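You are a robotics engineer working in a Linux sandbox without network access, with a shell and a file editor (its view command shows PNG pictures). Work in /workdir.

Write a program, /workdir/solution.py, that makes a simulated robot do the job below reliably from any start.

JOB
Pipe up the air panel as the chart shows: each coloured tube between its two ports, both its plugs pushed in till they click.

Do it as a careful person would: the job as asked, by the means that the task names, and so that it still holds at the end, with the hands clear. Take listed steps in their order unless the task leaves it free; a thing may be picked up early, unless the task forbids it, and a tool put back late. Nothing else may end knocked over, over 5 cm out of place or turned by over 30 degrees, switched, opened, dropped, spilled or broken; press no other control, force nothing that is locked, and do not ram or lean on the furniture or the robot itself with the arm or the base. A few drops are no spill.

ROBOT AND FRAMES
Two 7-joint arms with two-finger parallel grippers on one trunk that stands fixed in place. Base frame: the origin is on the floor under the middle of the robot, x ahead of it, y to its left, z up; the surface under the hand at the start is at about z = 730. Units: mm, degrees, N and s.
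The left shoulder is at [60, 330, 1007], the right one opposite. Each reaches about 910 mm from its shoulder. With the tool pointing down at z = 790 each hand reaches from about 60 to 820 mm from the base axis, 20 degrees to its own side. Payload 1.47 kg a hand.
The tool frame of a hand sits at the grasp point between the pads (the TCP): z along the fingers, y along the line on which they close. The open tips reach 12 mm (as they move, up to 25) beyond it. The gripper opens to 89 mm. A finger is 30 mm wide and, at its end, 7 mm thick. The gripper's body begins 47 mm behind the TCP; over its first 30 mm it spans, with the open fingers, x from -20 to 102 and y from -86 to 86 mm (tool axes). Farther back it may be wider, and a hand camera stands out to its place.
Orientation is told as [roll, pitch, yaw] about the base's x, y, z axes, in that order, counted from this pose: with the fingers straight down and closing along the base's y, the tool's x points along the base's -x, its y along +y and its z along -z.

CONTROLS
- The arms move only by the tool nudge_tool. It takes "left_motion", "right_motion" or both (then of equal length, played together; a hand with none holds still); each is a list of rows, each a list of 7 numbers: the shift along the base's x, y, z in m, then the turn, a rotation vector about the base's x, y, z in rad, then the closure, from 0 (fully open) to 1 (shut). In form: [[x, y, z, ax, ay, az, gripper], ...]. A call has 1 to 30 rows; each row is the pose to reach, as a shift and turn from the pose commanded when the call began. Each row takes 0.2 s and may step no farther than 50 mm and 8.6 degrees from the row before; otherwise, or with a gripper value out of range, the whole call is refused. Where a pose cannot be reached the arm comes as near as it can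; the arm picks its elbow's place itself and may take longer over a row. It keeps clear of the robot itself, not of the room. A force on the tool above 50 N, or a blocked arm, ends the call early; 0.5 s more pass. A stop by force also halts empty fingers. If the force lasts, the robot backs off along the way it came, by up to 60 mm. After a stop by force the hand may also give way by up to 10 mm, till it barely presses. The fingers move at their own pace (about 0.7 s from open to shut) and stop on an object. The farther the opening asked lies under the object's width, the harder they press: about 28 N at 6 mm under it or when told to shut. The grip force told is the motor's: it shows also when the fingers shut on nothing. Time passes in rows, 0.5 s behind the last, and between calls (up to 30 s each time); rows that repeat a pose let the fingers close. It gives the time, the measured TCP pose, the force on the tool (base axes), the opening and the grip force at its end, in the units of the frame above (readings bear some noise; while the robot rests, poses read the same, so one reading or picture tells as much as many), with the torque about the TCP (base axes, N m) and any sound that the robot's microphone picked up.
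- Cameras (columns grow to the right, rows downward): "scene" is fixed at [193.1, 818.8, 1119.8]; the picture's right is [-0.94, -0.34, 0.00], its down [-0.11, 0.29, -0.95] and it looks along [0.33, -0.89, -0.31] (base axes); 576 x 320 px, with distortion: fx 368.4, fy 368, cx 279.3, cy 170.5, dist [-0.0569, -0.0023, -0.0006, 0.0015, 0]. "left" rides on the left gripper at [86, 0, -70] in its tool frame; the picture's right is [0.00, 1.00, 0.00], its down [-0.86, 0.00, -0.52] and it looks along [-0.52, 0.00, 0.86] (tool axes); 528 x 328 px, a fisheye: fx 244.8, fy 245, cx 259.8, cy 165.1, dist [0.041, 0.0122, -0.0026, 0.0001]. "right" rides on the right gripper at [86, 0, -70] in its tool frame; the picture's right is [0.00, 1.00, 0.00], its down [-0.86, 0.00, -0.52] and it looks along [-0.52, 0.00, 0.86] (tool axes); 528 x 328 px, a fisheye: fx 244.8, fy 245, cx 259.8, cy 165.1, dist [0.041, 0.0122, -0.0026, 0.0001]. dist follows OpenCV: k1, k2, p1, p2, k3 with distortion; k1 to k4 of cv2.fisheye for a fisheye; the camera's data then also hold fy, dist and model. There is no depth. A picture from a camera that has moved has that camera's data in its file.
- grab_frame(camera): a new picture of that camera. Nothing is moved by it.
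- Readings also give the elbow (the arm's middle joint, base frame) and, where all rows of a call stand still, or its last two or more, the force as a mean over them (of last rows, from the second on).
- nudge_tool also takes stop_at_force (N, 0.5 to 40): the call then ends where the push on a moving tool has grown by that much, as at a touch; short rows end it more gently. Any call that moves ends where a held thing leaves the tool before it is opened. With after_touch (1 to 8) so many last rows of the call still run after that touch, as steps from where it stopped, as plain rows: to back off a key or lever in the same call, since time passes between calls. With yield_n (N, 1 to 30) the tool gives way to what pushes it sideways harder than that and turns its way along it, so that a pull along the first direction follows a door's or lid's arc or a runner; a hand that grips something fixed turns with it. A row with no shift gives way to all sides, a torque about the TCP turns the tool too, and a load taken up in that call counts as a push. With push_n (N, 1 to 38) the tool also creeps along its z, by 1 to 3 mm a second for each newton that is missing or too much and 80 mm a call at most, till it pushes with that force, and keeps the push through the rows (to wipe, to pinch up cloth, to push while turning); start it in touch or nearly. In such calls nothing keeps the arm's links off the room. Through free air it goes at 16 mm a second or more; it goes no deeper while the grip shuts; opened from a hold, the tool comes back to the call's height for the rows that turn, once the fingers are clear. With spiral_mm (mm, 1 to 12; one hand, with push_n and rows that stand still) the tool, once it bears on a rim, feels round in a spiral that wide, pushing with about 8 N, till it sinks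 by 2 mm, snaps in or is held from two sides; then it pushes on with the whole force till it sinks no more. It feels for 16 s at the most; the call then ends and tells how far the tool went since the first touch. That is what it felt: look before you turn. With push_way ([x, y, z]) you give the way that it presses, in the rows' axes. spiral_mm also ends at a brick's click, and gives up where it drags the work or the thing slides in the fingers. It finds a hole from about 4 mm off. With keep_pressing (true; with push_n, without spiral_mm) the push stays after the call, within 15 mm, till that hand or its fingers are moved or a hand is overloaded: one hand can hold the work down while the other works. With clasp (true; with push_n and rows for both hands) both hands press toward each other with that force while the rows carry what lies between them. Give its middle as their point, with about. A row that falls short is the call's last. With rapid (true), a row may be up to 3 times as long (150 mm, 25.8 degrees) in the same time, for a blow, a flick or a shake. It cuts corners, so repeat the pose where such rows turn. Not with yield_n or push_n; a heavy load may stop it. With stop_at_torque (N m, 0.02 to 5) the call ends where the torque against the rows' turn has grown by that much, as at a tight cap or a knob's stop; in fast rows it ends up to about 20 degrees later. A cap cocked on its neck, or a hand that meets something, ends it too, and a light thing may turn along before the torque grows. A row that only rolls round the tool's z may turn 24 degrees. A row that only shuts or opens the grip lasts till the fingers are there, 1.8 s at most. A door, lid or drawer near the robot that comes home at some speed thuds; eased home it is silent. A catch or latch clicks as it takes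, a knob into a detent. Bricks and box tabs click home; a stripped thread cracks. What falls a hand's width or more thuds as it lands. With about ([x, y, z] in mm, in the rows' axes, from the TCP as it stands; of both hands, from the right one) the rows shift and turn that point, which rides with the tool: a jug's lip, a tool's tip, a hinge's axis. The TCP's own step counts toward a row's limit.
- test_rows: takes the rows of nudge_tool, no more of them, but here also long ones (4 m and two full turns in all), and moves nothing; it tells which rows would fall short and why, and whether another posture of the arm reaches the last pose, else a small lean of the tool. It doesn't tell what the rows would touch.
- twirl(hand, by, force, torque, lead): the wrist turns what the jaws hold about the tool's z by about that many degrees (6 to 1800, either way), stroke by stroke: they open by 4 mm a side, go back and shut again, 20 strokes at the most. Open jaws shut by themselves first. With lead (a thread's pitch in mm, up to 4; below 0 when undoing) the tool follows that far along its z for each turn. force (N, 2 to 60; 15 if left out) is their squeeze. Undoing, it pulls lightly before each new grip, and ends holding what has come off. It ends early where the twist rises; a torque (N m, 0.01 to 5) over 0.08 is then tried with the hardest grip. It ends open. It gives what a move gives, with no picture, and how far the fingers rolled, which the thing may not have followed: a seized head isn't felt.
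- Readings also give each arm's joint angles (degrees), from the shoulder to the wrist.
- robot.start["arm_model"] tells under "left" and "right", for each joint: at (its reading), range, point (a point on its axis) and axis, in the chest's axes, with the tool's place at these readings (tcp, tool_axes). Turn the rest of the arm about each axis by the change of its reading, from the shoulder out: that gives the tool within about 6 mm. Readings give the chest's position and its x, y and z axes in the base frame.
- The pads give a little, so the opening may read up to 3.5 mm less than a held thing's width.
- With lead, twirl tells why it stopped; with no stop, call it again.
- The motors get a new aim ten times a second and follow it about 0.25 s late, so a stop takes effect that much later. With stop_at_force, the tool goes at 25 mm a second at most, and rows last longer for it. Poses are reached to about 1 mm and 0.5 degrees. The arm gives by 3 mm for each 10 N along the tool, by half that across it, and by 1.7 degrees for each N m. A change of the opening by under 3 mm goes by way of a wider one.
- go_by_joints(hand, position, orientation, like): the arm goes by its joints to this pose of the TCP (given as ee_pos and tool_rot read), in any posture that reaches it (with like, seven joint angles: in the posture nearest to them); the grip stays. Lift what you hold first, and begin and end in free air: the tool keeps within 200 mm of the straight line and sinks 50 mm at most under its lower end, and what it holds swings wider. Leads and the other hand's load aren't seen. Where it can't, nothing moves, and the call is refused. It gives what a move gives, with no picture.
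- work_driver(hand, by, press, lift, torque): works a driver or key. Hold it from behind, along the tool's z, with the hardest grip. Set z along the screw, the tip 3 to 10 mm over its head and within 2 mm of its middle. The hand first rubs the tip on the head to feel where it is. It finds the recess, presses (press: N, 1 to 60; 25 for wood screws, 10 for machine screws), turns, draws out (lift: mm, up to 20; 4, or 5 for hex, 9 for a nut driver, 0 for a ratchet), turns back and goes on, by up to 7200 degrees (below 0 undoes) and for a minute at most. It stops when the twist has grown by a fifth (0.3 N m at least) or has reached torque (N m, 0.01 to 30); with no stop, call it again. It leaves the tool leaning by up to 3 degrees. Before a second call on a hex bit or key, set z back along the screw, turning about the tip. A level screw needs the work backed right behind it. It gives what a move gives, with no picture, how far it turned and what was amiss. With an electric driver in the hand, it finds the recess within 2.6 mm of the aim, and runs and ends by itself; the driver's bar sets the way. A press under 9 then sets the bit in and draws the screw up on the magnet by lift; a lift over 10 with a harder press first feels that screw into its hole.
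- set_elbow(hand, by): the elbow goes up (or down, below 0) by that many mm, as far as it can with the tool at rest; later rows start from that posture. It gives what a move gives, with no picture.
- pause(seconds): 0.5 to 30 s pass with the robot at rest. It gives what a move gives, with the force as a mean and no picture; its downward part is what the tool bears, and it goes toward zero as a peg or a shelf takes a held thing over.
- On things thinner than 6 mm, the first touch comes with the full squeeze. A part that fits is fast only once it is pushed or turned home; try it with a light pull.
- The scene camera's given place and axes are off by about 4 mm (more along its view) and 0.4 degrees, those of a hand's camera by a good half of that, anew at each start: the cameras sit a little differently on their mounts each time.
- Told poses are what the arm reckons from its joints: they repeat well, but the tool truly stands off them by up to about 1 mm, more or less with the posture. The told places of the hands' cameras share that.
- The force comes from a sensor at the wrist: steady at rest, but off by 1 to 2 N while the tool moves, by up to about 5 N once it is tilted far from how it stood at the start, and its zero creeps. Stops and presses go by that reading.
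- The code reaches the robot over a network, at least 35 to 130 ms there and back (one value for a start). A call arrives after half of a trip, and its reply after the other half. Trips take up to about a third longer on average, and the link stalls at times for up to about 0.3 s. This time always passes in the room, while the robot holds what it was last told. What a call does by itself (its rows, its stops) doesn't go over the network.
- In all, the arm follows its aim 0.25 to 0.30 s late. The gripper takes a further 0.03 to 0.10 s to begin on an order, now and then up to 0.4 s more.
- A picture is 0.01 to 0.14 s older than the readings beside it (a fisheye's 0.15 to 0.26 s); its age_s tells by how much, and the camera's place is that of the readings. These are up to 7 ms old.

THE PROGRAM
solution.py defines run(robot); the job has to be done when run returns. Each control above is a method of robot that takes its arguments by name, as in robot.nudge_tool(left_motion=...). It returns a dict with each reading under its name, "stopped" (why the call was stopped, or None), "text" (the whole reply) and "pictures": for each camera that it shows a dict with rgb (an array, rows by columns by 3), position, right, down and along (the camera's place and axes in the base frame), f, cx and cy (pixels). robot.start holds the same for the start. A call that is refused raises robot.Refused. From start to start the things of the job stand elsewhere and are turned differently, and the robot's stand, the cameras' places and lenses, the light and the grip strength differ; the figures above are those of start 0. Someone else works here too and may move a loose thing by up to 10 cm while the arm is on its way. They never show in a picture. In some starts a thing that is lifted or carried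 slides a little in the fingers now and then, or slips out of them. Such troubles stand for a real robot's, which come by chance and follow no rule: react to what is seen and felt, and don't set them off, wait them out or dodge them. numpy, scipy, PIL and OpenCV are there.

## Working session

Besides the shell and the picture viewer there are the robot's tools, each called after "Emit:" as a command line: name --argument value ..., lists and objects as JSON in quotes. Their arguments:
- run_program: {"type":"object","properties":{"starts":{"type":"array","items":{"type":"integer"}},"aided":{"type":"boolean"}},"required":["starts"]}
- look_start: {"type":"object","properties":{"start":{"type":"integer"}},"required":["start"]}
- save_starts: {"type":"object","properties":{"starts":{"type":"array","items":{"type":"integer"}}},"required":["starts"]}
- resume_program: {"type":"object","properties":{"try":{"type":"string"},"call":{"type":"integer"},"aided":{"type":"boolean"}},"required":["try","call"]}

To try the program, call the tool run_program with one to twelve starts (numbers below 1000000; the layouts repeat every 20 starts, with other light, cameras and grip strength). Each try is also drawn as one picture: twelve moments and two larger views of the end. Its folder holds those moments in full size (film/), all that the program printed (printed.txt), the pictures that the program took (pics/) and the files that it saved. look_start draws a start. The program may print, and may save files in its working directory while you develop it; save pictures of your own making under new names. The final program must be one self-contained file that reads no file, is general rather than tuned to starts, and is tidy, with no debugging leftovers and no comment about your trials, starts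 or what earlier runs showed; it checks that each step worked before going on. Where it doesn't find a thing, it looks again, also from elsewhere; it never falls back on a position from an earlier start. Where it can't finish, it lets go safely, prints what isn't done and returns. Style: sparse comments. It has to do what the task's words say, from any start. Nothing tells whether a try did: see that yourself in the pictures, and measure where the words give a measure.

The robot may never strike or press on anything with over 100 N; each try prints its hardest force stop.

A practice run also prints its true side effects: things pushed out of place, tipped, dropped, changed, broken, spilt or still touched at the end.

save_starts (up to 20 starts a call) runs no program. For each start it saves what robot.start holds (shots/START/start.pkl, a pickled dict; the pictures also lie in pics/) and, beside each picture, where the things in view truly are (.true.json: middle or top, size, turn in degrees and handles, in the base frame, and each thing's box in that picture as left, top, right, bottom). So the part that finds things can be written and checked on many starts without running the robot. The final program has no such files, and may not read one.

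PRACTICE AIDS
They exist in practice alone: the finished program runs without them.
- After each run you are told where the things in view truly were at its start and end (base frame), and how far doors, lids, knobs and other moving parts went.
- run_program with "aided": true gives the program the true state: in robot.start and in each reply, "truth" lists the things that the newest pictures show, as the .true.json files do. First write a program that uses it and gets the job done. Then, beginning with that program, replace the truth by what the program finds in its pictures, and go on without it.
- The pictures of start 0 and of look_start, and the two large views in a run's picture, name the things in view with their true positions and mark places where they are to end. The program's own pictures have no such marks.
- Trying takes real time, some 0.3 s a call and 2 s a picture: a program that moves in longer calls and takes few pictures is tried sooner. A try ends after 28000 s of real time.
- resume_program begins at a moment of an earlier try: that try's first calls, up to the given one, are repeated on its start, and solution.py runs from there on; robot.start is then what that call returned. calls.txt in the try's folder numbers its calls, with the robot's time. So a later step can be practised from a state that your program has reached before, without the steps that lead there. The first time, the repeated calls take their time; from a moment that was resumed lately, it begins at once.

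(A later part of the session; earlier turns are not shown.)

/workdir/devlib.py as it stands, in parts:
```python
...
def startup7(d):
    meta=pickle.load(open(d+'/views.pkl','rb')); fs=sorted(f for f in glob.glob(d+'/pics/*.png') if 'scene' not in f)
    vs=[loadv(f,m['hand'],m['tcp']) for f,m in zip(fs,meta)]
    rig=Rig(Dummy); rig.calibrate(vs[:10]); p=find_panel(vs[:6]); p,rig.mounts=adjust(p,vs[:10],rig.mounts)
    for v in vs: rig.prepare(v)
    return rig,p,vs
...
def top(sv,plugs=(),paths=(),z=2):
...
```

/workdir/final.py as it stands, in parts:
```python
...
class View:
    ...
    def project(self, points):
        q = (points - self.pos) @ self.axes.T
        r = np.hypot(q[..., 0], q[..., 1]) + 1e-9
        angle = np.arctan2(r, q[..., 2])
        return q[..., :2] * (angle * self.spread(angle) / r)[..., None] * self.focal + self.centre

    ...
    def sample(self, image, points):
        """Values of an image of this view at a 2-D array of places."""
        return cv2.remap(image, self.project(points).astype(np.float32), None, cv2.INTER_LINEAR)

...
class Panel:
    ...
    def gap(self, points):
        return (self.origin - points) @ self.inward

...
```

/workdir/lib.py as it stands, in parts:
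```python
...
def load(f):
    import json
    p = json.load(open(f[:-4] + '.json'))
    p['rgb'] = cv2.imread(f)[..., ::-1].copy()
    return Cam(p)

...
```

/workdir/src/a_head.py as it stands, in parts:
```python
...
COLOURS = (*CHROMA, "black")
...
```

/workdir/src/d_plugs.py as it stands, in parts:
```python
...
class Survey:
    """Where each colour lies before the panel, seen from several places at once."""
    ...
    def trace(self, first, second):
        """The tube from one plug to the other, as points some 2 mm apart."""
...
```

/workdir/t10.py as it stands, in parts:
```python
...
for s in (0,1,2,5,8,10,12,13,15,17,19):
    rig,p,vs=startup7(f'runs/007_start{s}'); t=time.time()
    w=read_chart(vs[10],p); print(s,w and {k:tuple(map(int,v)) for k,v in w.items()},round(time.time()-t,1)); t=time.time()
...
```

View /workdir/v/a.png

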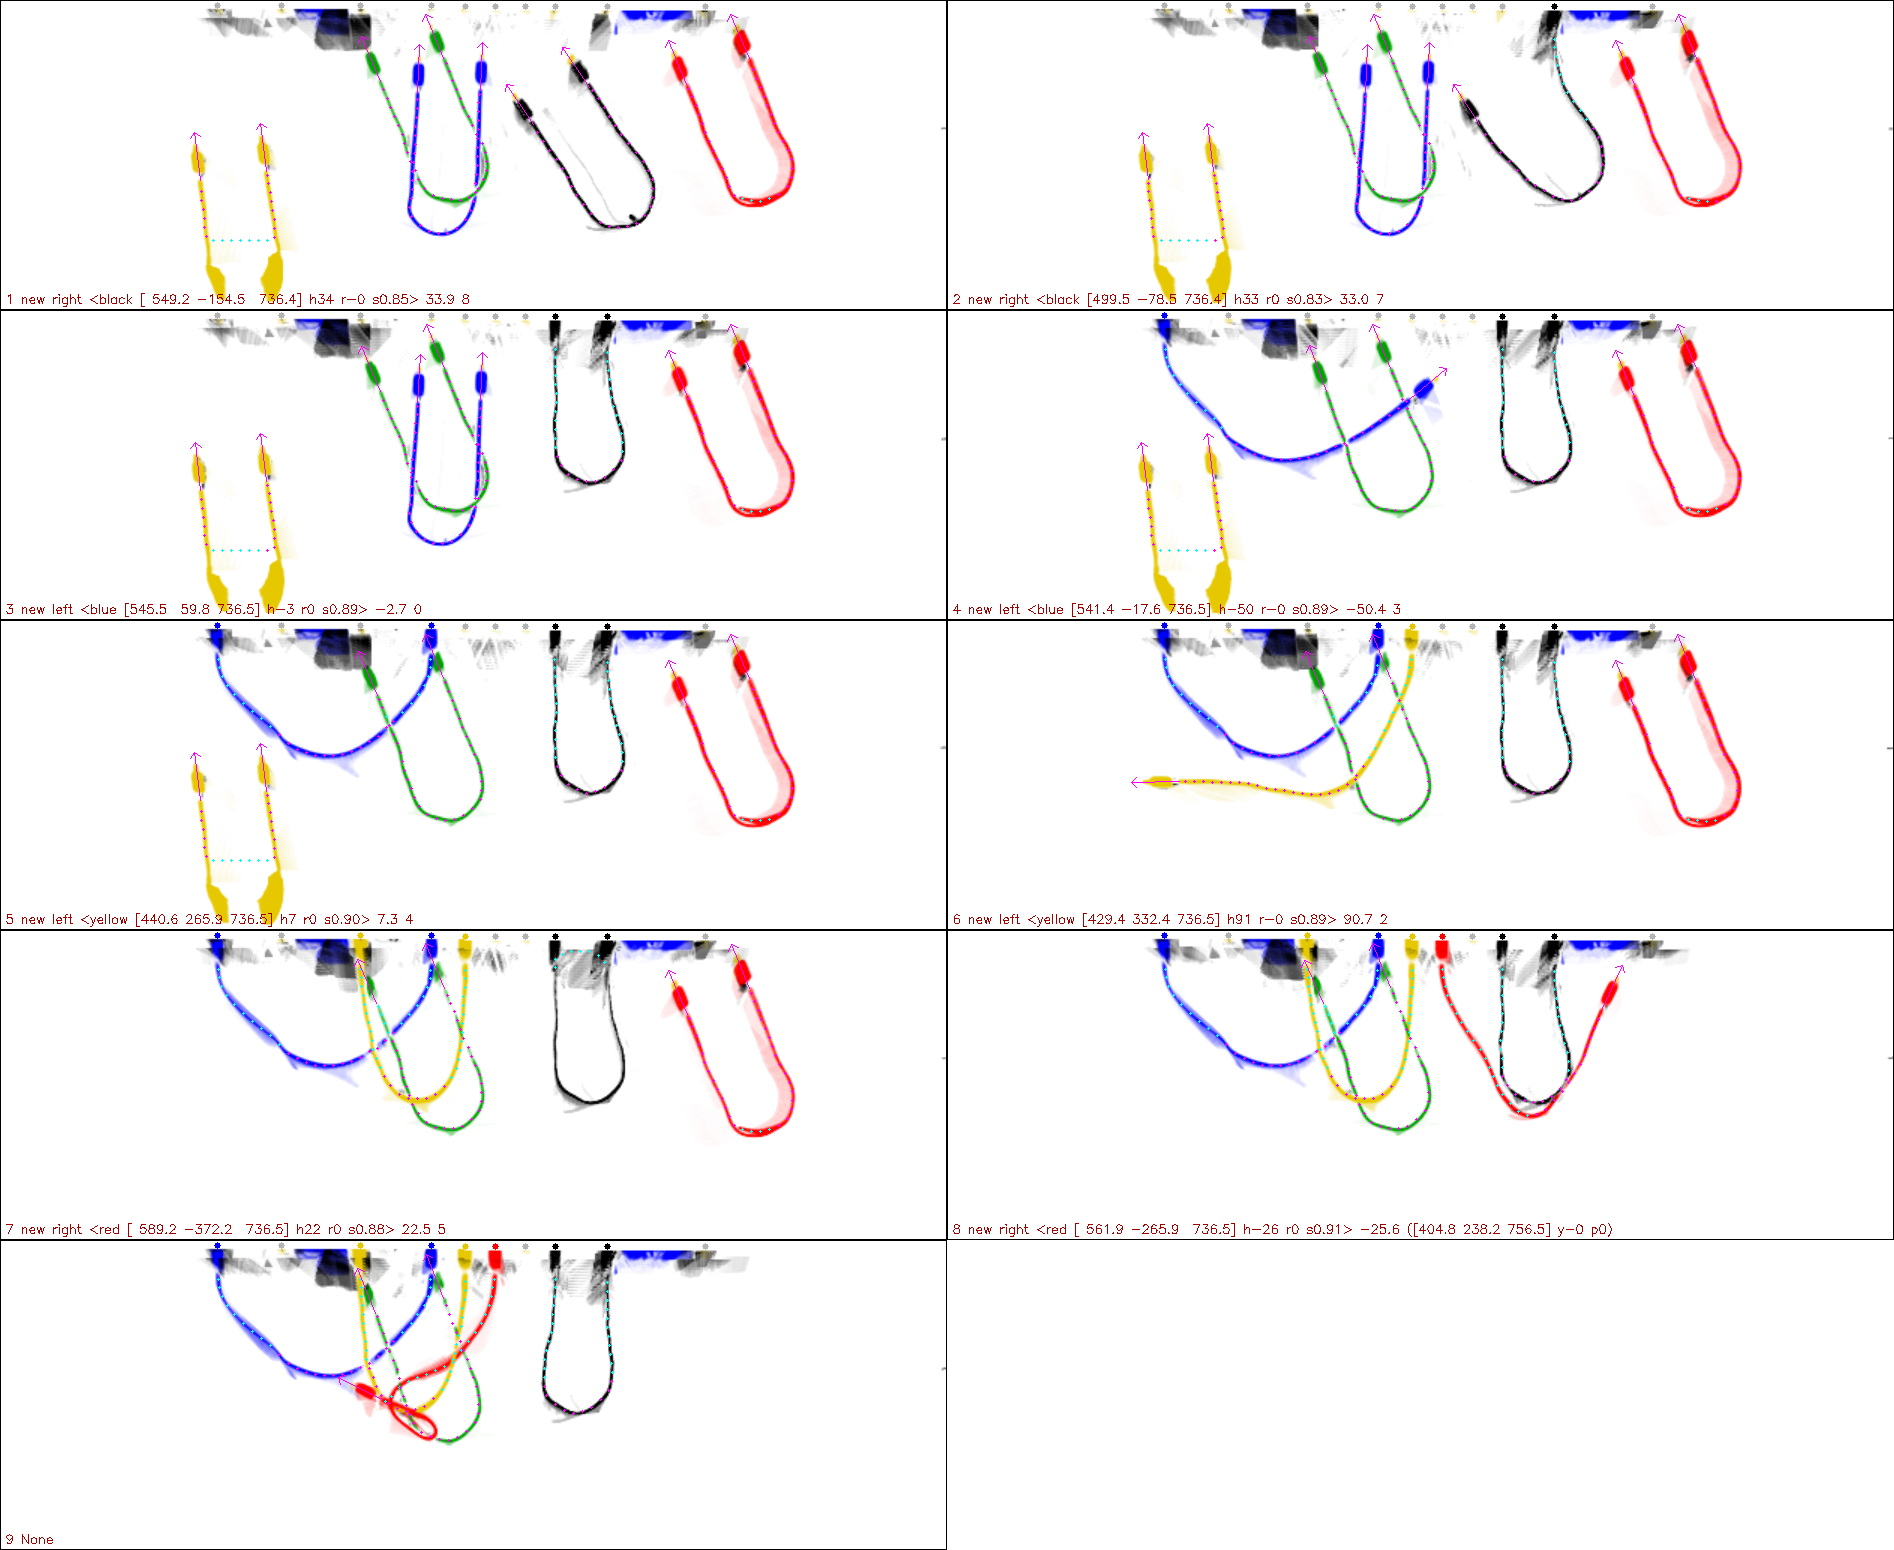

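View /workdir/runs/008_start0/film/11_387s.png

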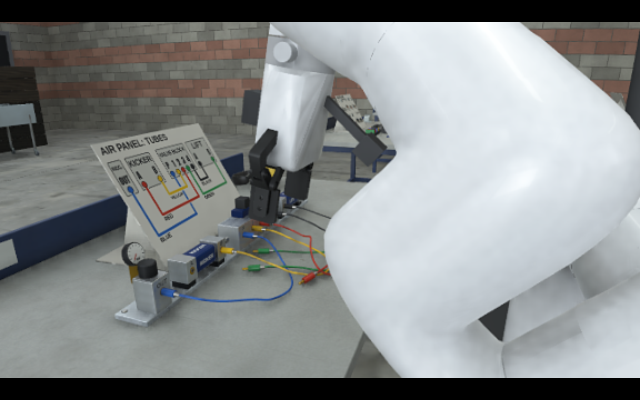

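```bash
cd /workdir && python - <<'E'
import json
d=json.load(open('shots/2/pics/000_scene.true.json'))
for t in d['things']: print({k:v for k,v in t.items() if k!='box'})
E
cat > lay.py <<'E'
from devlib import *
ims=[]
for s in range(20):
    T={}
    for c in ('scene','left','right'):
        for t in json.load(open(f'/workdir/shots/{s}/pics/000_{c}.true.json'))['things']:
            T[(t['name'],tuple(t.get('centre') or t.get('top')))]=t
    print(s,len([k for k in T if 'plug' in k[0]]),[ (k[0],k[1]) for k in T if 'valve' in k[0]])
E
python lay.py
```

```text
{'name': 'blue air tube', 'centre': [393.0, -11.0, 736.0], 'corners': [[507.0, -6.0, 736.0], [354.0, 51.0, 733.0], [319.0, -27.0, 736.0], [472.0, -89.0, 736.0]], 'top_z': 745.0}
{'name': 'blue plug', 'centre': [527.0, -15.0, 736.0], 'size': [13.0, 13.0, 48.0], 'yaw': -113.0, 'tilt': 90, 'foot_top_z': [730.0, 743.0]}
{'name': 'blue plug', 'centre': [492.0, -98.0, 736.0], 'size': [13.0, 13.0, 48.0], 'yaw': -113.0, 'tilt': 90, 'foot_top_z': [730.0, 743.0]}
{'name': 'red air tube', 'centre': [269.0, -387.0, 731.0], 'corners': [[382.0, -404.0, 736.0], [360.0, -317.0, 736.0], [191.0, -368.0, 723.0], [206.0, -436.0, 727.0]], 'top_z': 737.0}
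{'name': 'red plug', 'centre': [381.0, -312.0, 736.0], 'size': [13.0, 13.0, 48.0], 'yaw': -76.0, 'tilt': 90, 'foot_top_z': [730.0, 743.0]}
{'name': 'red plug', 'centre': [403.0, -398.0, 736.0], 'size': [13.0, 13.0, 48.0], 'yaw': -76.0, 'tilt': 90, 'foot_top_z': [729.0, 744.0]}
{'name': 'yellow air tube', 'centre': [362.0, 148.0, 733.0], 'corners': [[476.0, 111.0, 736.0], [457.0, 200.0, 736.0], [283.0, 173.0, 732.0], [285.0, 119.0, 732.0]], 'top_z': 737.0}
{'name': 'yellow plug', 'centre': [479.0, 202.0, 736.0], 'size': [13.0, 13.0, 48.0], 'yaw': -83.0, 'tilt': 90, 'foot_top_z': [730.0, 743.0]}
{'name': 'yellow plug', 'centre': [498.0, 114.0, 736.0], 'size': [13.0, 13.0, 48.0], 'yaw': -83.0, 'tilt': 90, 'foot_top_z': [730.0, 743.0]}
{'name': 'green air tube', 'centre': [307.0, 27.0, 733.0], 'corners': [[425.0, 18.0, 736.0], [374.0, 132.0, 737.0], [231.0, 36.0, 731.0], [264.0, -36.0, 732.0]], 'top_z': 737.0}
{'name': 'green plug', 'centre': [392.0, 145.0, 737.0], 'size': [13.0, 13.0, 48.0], 'yaw': -54.0, 'tilt': 89, 'foot_top_z': [730.0, 744.0]}
{'name': 'green plug', 'centre': [446.0, 26.0, 736.0], 'size': [13.0, 13.0, 48.0], 'yaw': -68.0, 'tilt': 90, 'foot_top_z': [730.0, 743.0]}
{'name': 'black air tube', 'centre': [323.0, -203.0, 733.0], 'corners': [[432.0, -167.0, 736.0], [257.0, -162.0, 732.0], [252.0, -231.0, 732.0], [424.0, -257.0, 736.0]], 'top_z': 737.0}
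{'name': 'black plug', 'centre': [454.0, -169.0, 736.0], 'size': [13.0, 13.0, 48.0], 'yaw': -95.0, 'tilt': 90, 'foot_top_z': [730.0, 743.0]}
{'name': 'black plug', 'centre': [446.0, -259.0, 736.0], 'size': [13.0, 13.0, 48.0], 'yaw': -95.0, 'tilt': 90, 'foot_top_z': [730.0, 743.0]}
0 10 []
1 10 []
2 10 []
3 10 []
4 10 []
5 10 []
6 10 []
7 10 []
8 10 []
9 10 []
10 10 []
11 10 []
12 10 []
13 10 []
14 10 []
15 10 []
16 10 []
17 10 []
18 10 []
19 10 []
```

```bash
cd /workdir && cat t10.py | head -40; ls runs; cat > lay.py <<'E'
from devlib import *
import os
ims=[]; W={'blue':(0,3),'red':(1,5),'yellow':(2,4),'green':(6,9),'black':(7,8)}
out={}
for s in (0,1,2,5,8,10,12,13,15,17,19):
    rig,p,vs=startup7(f'runs/007_start{s}')
    c=p.origin[:2]
    sv=Survey(vs[6:10],p,c+[-400,-640],c+[10,620])
    plugs={k:sv.plugs(k,2) for k in COLOURS}
    runs={k:sv.trace(*plugs[k]) for k in COLOURS if len(plugs[k])==2}
    out[s]=(p.origin,p.yaw,{k:[(q.centre,q.heading,q.rise,q.score) for q in v] for k,v in plugs.items()},runs)
    im=top(sv,[q for v in plugs.values() for q in v],[],1.25)
    cv2.putText(im,str(s)+' '+str(p.origin.round()),(4,im.shape[0]-6),0,.5,(0,0,160),1)
    ims.append(cv2.copyMakeBorder(im,1,1,1,1,0))
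pickle.dump(out,open('lay.pkl','wb'))
while len(ims)%2: ims.append(ims[0]*0+255)
cv2.imwrite('v/a.png',np.vstack([np.hstack(ims[i:i+2]) for i in range(0,len(ims),2)]))
E
time python lay.py
```

```text
from devlib import *
ims=[];E=[]
for s in (0,1,2,5,8,10,12,13,15,17,19):
    rig,p,vs=startup7(f'runs/007_start{s}'); t=time.time()
    w=read_chart(vs[10],p); print(s,w and {k:tuple(map(int,v)) for k,v in w.items()},round(time.time()-t,1)); t=time.time()
    sv=Survey(vs[6:10],p,p.origin[:2]+[-440,-640],p.origin[:2]+[10,600]); t1=time.time()
    T=truth0(s); P=[];paths=[]
    for c in COLOURS:
        f=sv.plugs(c,2); P+=f
        if len(f)<2: print('  missing',s,c)
        else: paths.append(sv.trace(*f))
    t2=time.time()
    for q in P:
        n,cen,h=min((t for t in T if t[0]==q.colour),key=lambda t:np.linalg.norm(t[1]-q.centre))
        e=[*(q.centre-cen),wrap(q.heading-h),q.rise,q.score]; E.append(e)
        if np.linalg.norm(e[:3])>4 or abs(e[3])>8 or q.score<.7: print('  ',s,q.colour,cen,np.array(e))
    print('   ',round(t1-t,1),round(t2-t1,1),[int(np.linalg.norm(np.diff(x,axis=0),axis=1).sum()) for x in paths])
    ims.append(top(sv,P,paths))
print(np.mean(E,0),np.std(E,0))
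cv2.imwrite('v/a.png',np.vstack([ims[i] for i in (2,3,6,7)]))
002_start0
003_start0
004_start0
005_start1
005_start10
005_start11
005_start12
005_start2
005_start3
005_start4
005_start5
005_start6
005_start7
005_start8
005_start9
006_start0
007_start0
007_start1
007_start10
007_start12
007_start13
007_start15
007_start17
007_start19
007_start2
007_start5
007_start8
008_start0
real	0m56.849s
user	1m9.465s
sys	0m1.205s
```

View /workdir/v/a.png

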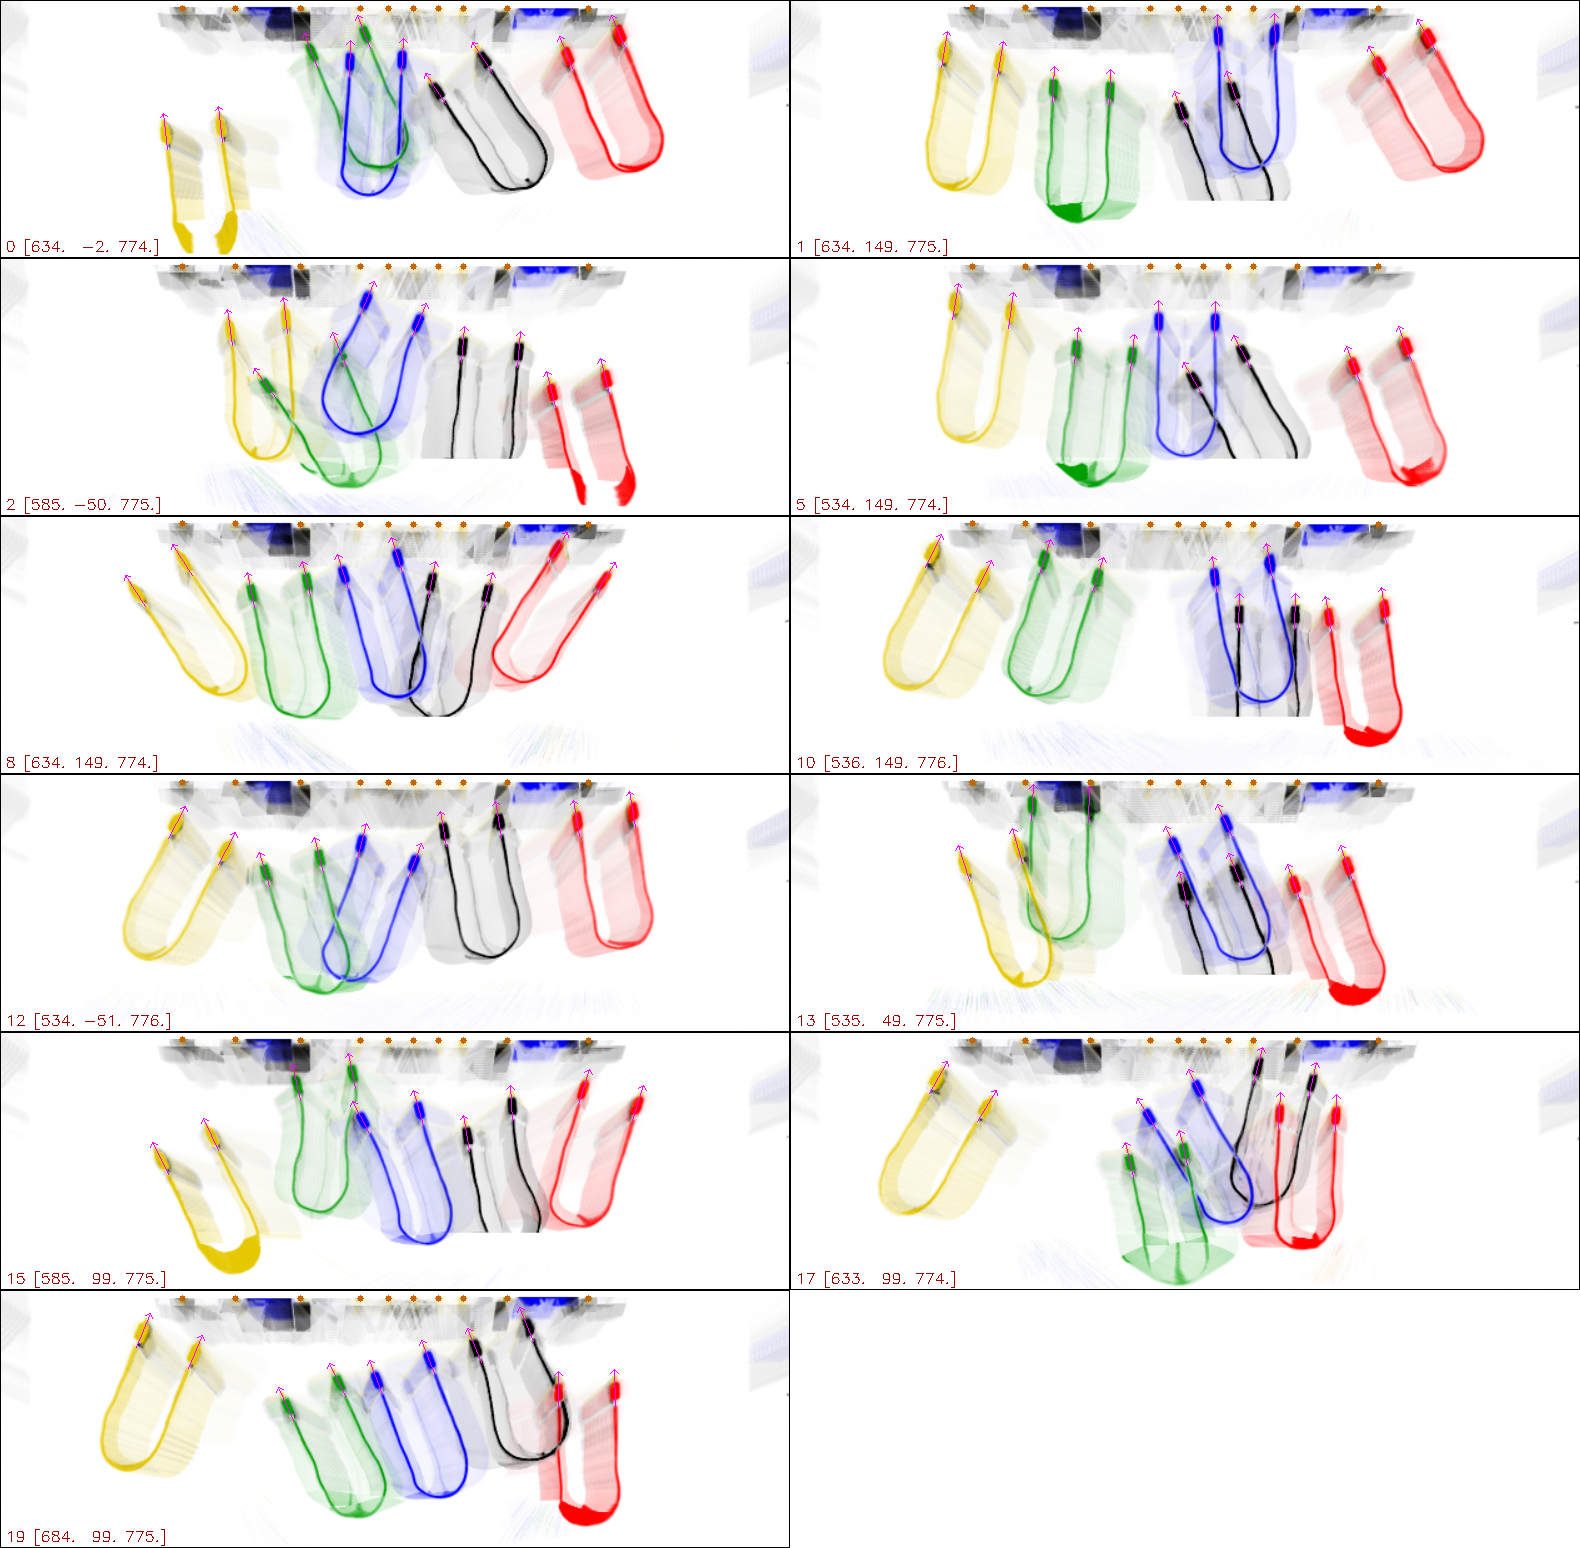

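```bash
cd /workdir && cat > cross.py <<'E'
from devlib import *
L=pickle.load(open('lay.pkl','rb'))
def crossings(a,b):
    p,r=a[:-1,None,:2],np.diff(a[:,:2],axis=0)[:,None]; q,s=b[None,:-1,:2],np.diff(b[:,:2],axis=0)[None]
    cr=lambda u,v:u[...,0]*v[...,1]-u[...,1]*v[...,0]
    den=cr(r,s)+1e-12; t=cr(q-p,s)/den; u=cr(q-p,r)/den
    return list(zip(*np.nonzero((t>=0)&(t<1)&(u>=0)&(u<1))))
tiles=[];D=[]
for s,(o,yaw,plugs,runs) in L.items():
    rig,p,vs=startup7(f'runs/007_start{s}')
    cs=list(runs)
    for i,a in enumerate(cs):
        for b in cs[i+1:]:
            for m,n in crossings(runs[a],runs[b]):
                P=runs[a][m].copy(); P[2]=734
                if p.gap(P)>305: continue
                best=sorted([v for v in vs[6:10] if v.sample(v.clear,P[None,None])[0,0]>.9],key=lambda v:np.linalg.norm(v.pos-P))
                if not best: continue
                v=best[0]; u,w=v.project(P)
                im=cv2.getRectSubPix(v.rgb,(30,30),(float(u),float(w)))[...,::-1]
                im=cv2.resize(im,None,fx=6,fy=6,interpolation=cv2.INTER_CUBIC)
                cv2.putText(im,f'{len(tiles)} s{s} {a[:3]} {b[:3]}',(2,12),0,.42,(255,255,255),1)
                tiles.append(im)
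while len(tiles)%8: tiles.append(tiles[0]*0)
cv2.imwrite('v/a.png',np.vstack([np.hstack(tiles[i:i+8]) for i in range(0,len(tiles),8)]))
E
time python cross.py
```

```text
real	0m14.823s
user	0m14.072s
sys	0m0.547s
```

View /workdir/v/a.png

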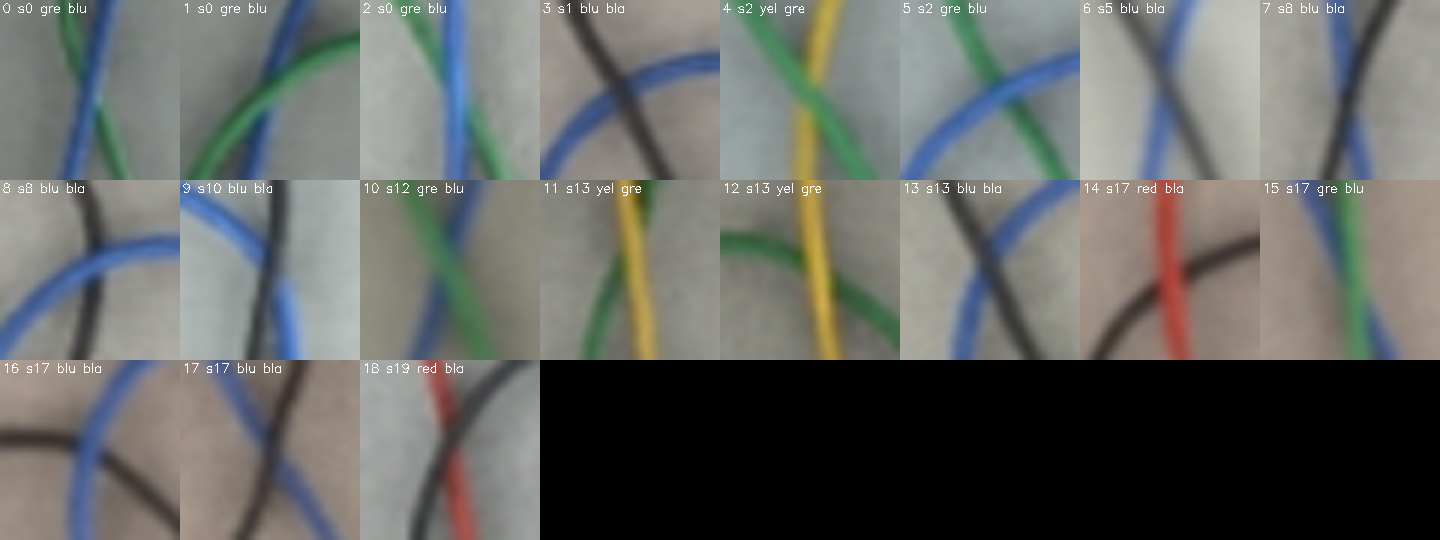

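```bash
cd /workdir && python - <<'E'
import pickle,numpy as np
R=pickle.load(open('runs/008_start0/rec.pkl','rb'))
np.set_printoptions(precision=0,suppress=True,linewidth=200)
last={}
for i,(n,s) in enumerate(R[:104]):
    if n in('grab_frame','test_rows') or s=='refused': continue
    o=[]
    for h in ('left','right'):
        p=np.array(s[h+'_ee_pos'])
        if h in last and np.linalg.norm(p-last[h])<60: o.append(' '*75); continue
        last[h]=p
        o.append('%-75s'%f"{p} {np.array(s[h+'_tool_rot'][1:])} {np.array(s[h+'_joint angles'])}")
    if ''.join(o).strip(): print(i+1,*o)
S=pickle.load(open('shots/0/start.pkl','rb'))
print([j['range'] for j in S['arm_model']['left']['joints']] if 'joints' in S['arm_model']['left'] else S['arm_model']['left'])
E
```

```text
1 [ 380.  200. 1000.] [-20.   0.] [  42.  -41.  -13.  151.  -23.   54. -138.] [ 406. -221. 1064.] [0. 0.] [  78.  -36.  -45.  122.  -24.   86. -139.]    
2                                                                             [ 380. -200. 1000.] [-20.   0.] [  42.  -41.  -13.  151.  -23.   54. -138.]
5 [400. 250. 900.] [-35.   0.] [  18.  -35.  -12.  172.  -54.   13. -123.]    [ 400. -150.  900.] [-35.  -0.] [  24.  -24.    6.  162.  -54.   18. -101.]
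8 [ 484.  318. 1001.] [20. -0.] [ 113.  -48.  -84.   99.  -36.  105. -145.]   [ 404. -122.  970.] [-10.   0.] [  46.  -20.  -11.  138.  -12.   54. -139.]
11 [404. 118. 970.] [-10.   0.] [ 106.  -42.  -59.  134.  -46.   70. -111.]    [ 484. -322. 1000.] [20. -0.] [ 114.  -53.  -81.   98.  -40.  109. -142.]  
14 [565.  58. 965.] [-48.  -0.] [ 138.  -13. -103.  126.  -84.   35.  -82.]    [ 381. -390.  980.] [-10.   0.] [  67.  -77.  -51.  144.  -57.   92. -141.]
16 [ 485.  318. 1000.] [20.  0.] [ 112.  -39.  -89.   99.  -30.  100. -151.]   [ 404. -122.  969.] [-10.  -0.] [ 106.  -44.  -60.  135.  -48.   72. -110.]
19 [404. 118. 970.] [-10.   0.] [  97.  -34.  -54.  135.  -38.   64. -117.]    [ 484. -323. 1000.] [20. -0.] [ 113.  -48.  -83.   99.  -37.  106. -145.]  
22 [380. 390. 980.] [-10.   0.] [  61.  -71.  -50.  146.  -52.   85. -145.]    [ 381. -389.  980.] [-10.   0.] [  64.  -73.  -51.  145.  -54.   88. -143.]
24                                                                             [ 604. -183.  846.] [12. 34.] [ 150.  -64. -104.   84.  -59.   92. -166.]  
26                                                                             [ 543. -157.  832.] [ 0. 34.] [ 134.  -61.  -97.  112.  -65.   74. -154.]  
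29                                                                             [ 545. -157.  756.] [-0. 33.] [ 137.  -66. -106.  112.  -72.   67. -151.]  
31                                                                             [ 580. -192.  795.] [ 0. -0.] [ 135.  -61. -105.  107.  -65.   69. -126.]  
43                                                                             [ 617. -191.  880.] [2. 0.] [ 141.  -59. -101.   92.  -57.   81. -133.]    
44                                                                             [ 514. -190.  940.] [ 0. -0.] [ 120.  -51.  -83.  114.  -51.   80. -126.]  
45 [ 485.  317. 1000.] [20. -0.] [ 113.  -42.  -87.   99.  -32.  102. -149.]   [ 405. -122.  970.] [-10.  -0.] [ 110.  -48.  -61.  134.  -51.   75. -108.]
48 [404. 118. 970.] [-10.   0.] [ 100.  -37.  -56.  135.  -42.   66. -114.]    [ 484. -322.  999.] [20.  0.] [ 114.  -53.  -81.   98.  -40.  108. -142.]  
51 [380. 391. 980.] [-10.   0.] [  63.  -73.  -51.  145.  -54.   88. -144.]    [ 381. -390.  980.] [-10.   0.] [  67.  -77.  -51.  144.  -57.   92. -141.]
53                                                                             [ 564. -107.  846.] [12. 33.] [ 155.  -64. -102.   88.  -58.   91. -156.]  
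55                                                                             [495. -82. 831.] [ 0. 33.] [ 141.  -62.  -95.  115.  -66.   74. -141.]     
58                                                                             [494. -80. 757.] [-0. 33.] [ 144.  -66. -104.  116.  -74.   68. -139.]     
60                                                                             [ 580. -122.  795.] [-0. -0.] [ 146.  -64. -106.  101.  -66.   71. -120.]  
67                                                                             [ 613. -121.  880.] [ 2. -0.] [ 151.  -61. -102.   87.  -58.   83. -128.]  
68                                                                             [ 514. -120.  940.] [-0.  0.] [ 134.  -52.  -86.  109.  -53.   81. -119.]  
69 [ 484.  318. 1000.] [20.  0.] [ 113.  -45.  -85.   99.  -34.  104. -146.]   [ 405. -122.  970.] [-10.   0.] [ 113.  -52.  -62.  133.  -54.   78. -106.]
72 [404. 118. 970.] [-10.  -0.] [ 103.  -39.  -58.  134.  -44.   68. -113.]    [ 483. -322. 1000.] [20.  0.] [ 114.  -56.  -79.   98.  -42.  110. -140.]  
75 [380. 391. 981.] [-10.   0.] [  65.  -74.  -51.  145.  -55.   90. -142.]    [ 380. -390.  980.] [-10.   0.] [  70.  -80.  -51.  144.  -58.   95. -139.]
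77 [588. 117. 846.] [12. -3.] [ 155.  -62. -108.   84.  -50.   86. -133.]                                                                                 
79 [539.  60. 832.] [ 0. -2.] [ 152.  -57. -105.  104.  -59.   70. -117.]                                                                                 
82 [540.  61. 757.] [ 0. -2.] [ 154.  -62. -112.  105.  -66.   64. -115.]                                                                                 
84 [581. 327. 795.] [0. 0.] [ 119.  -58. -106.  111.  -64.   67. -140.]                                                                                   
91 [617. 329. 880.] [-1. -0.] [ 121.  -56. -100.  100.  -57.   76. -146.]                                                                                 
92 [515. 328. 939.] [ 0. -0.] [  99.  -49.  -80.  119.  -49.   78. -143.]                                                                                 
93 [ 485.  319. 1000.] [20. -0.] [ 113.  -44.  -86.   98.  -34.  104. -147.]   [ 404. -121.  970.] [-10.   0.] [ 110.  -48.  -61.  134.  -51.   75. -108.]
96 [404. 118. 970.] [-10.   0.] [ 103.  -38.  -58.  135.  -43.   68. -113.]    [ 484. -323. 1000.] [20.  0.] [ 114.  -52.  -81.   98.  -39.  108. -143.]  
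99 [380. 390. 980.] [-10.   0.] [  64.  -74.  -51.  145.  -55.   89. -142.]    [ 381. -390.  980.] [-10.  -0.] [  67.  -77.  -51.  145.  -57.   92. -141.]
101 [589.  20. 902.] [ 10. -47.] [ 175.  -71.  -94.   63.  -69.  106. -168.]                                                                               
103 [538. -13. 832.] [ -0. -50.] [ 162.  -75.  -93.   92.  -76.   87. -156.]                                                                               
{'at': [39.09, -17.09, -14.56, 118.87, -4.32, 77.65, -153.95], 'range': [[-175.0, 175.0], [-116.0, 118.0], [-175.0, 175.0], [-3.0, 181.0], [-175.0, 175.0], [-95.0, 178.0], [-175.0, 175.0]], 'point': [[60.0, 330.0, 0.0], [60.0, 330.0, 0.0], [-6.8, 384.3, 280.1], [39.2, 363.9, 295.0], [357.2, 214.9, 297.7], [357.2, 214.9, 297.7], [425.5, 181.4, 200.8]], 'axis': [[0.0, 0.0, -1.0], [0.6305, 0.7762, 0.0], [0.2281, -0.1853, -0.9559], [0.4237, 0.9028, -0.0739], [-0.8778, 0.4293, 0.2125], [0.4393, 0.8983, -0.0003], [-0.0011, 0.0008, 1.0]], 'slides': [False, False, False, False, False, False, False], 'tcp': [425.7, 181.3, 51.0], 'tool_axes': [[-1.0, 0.0002, -0.0011], [0.0002, 1.0, -0.0008], [0.0011, -0.0008, -1.0]]}
```

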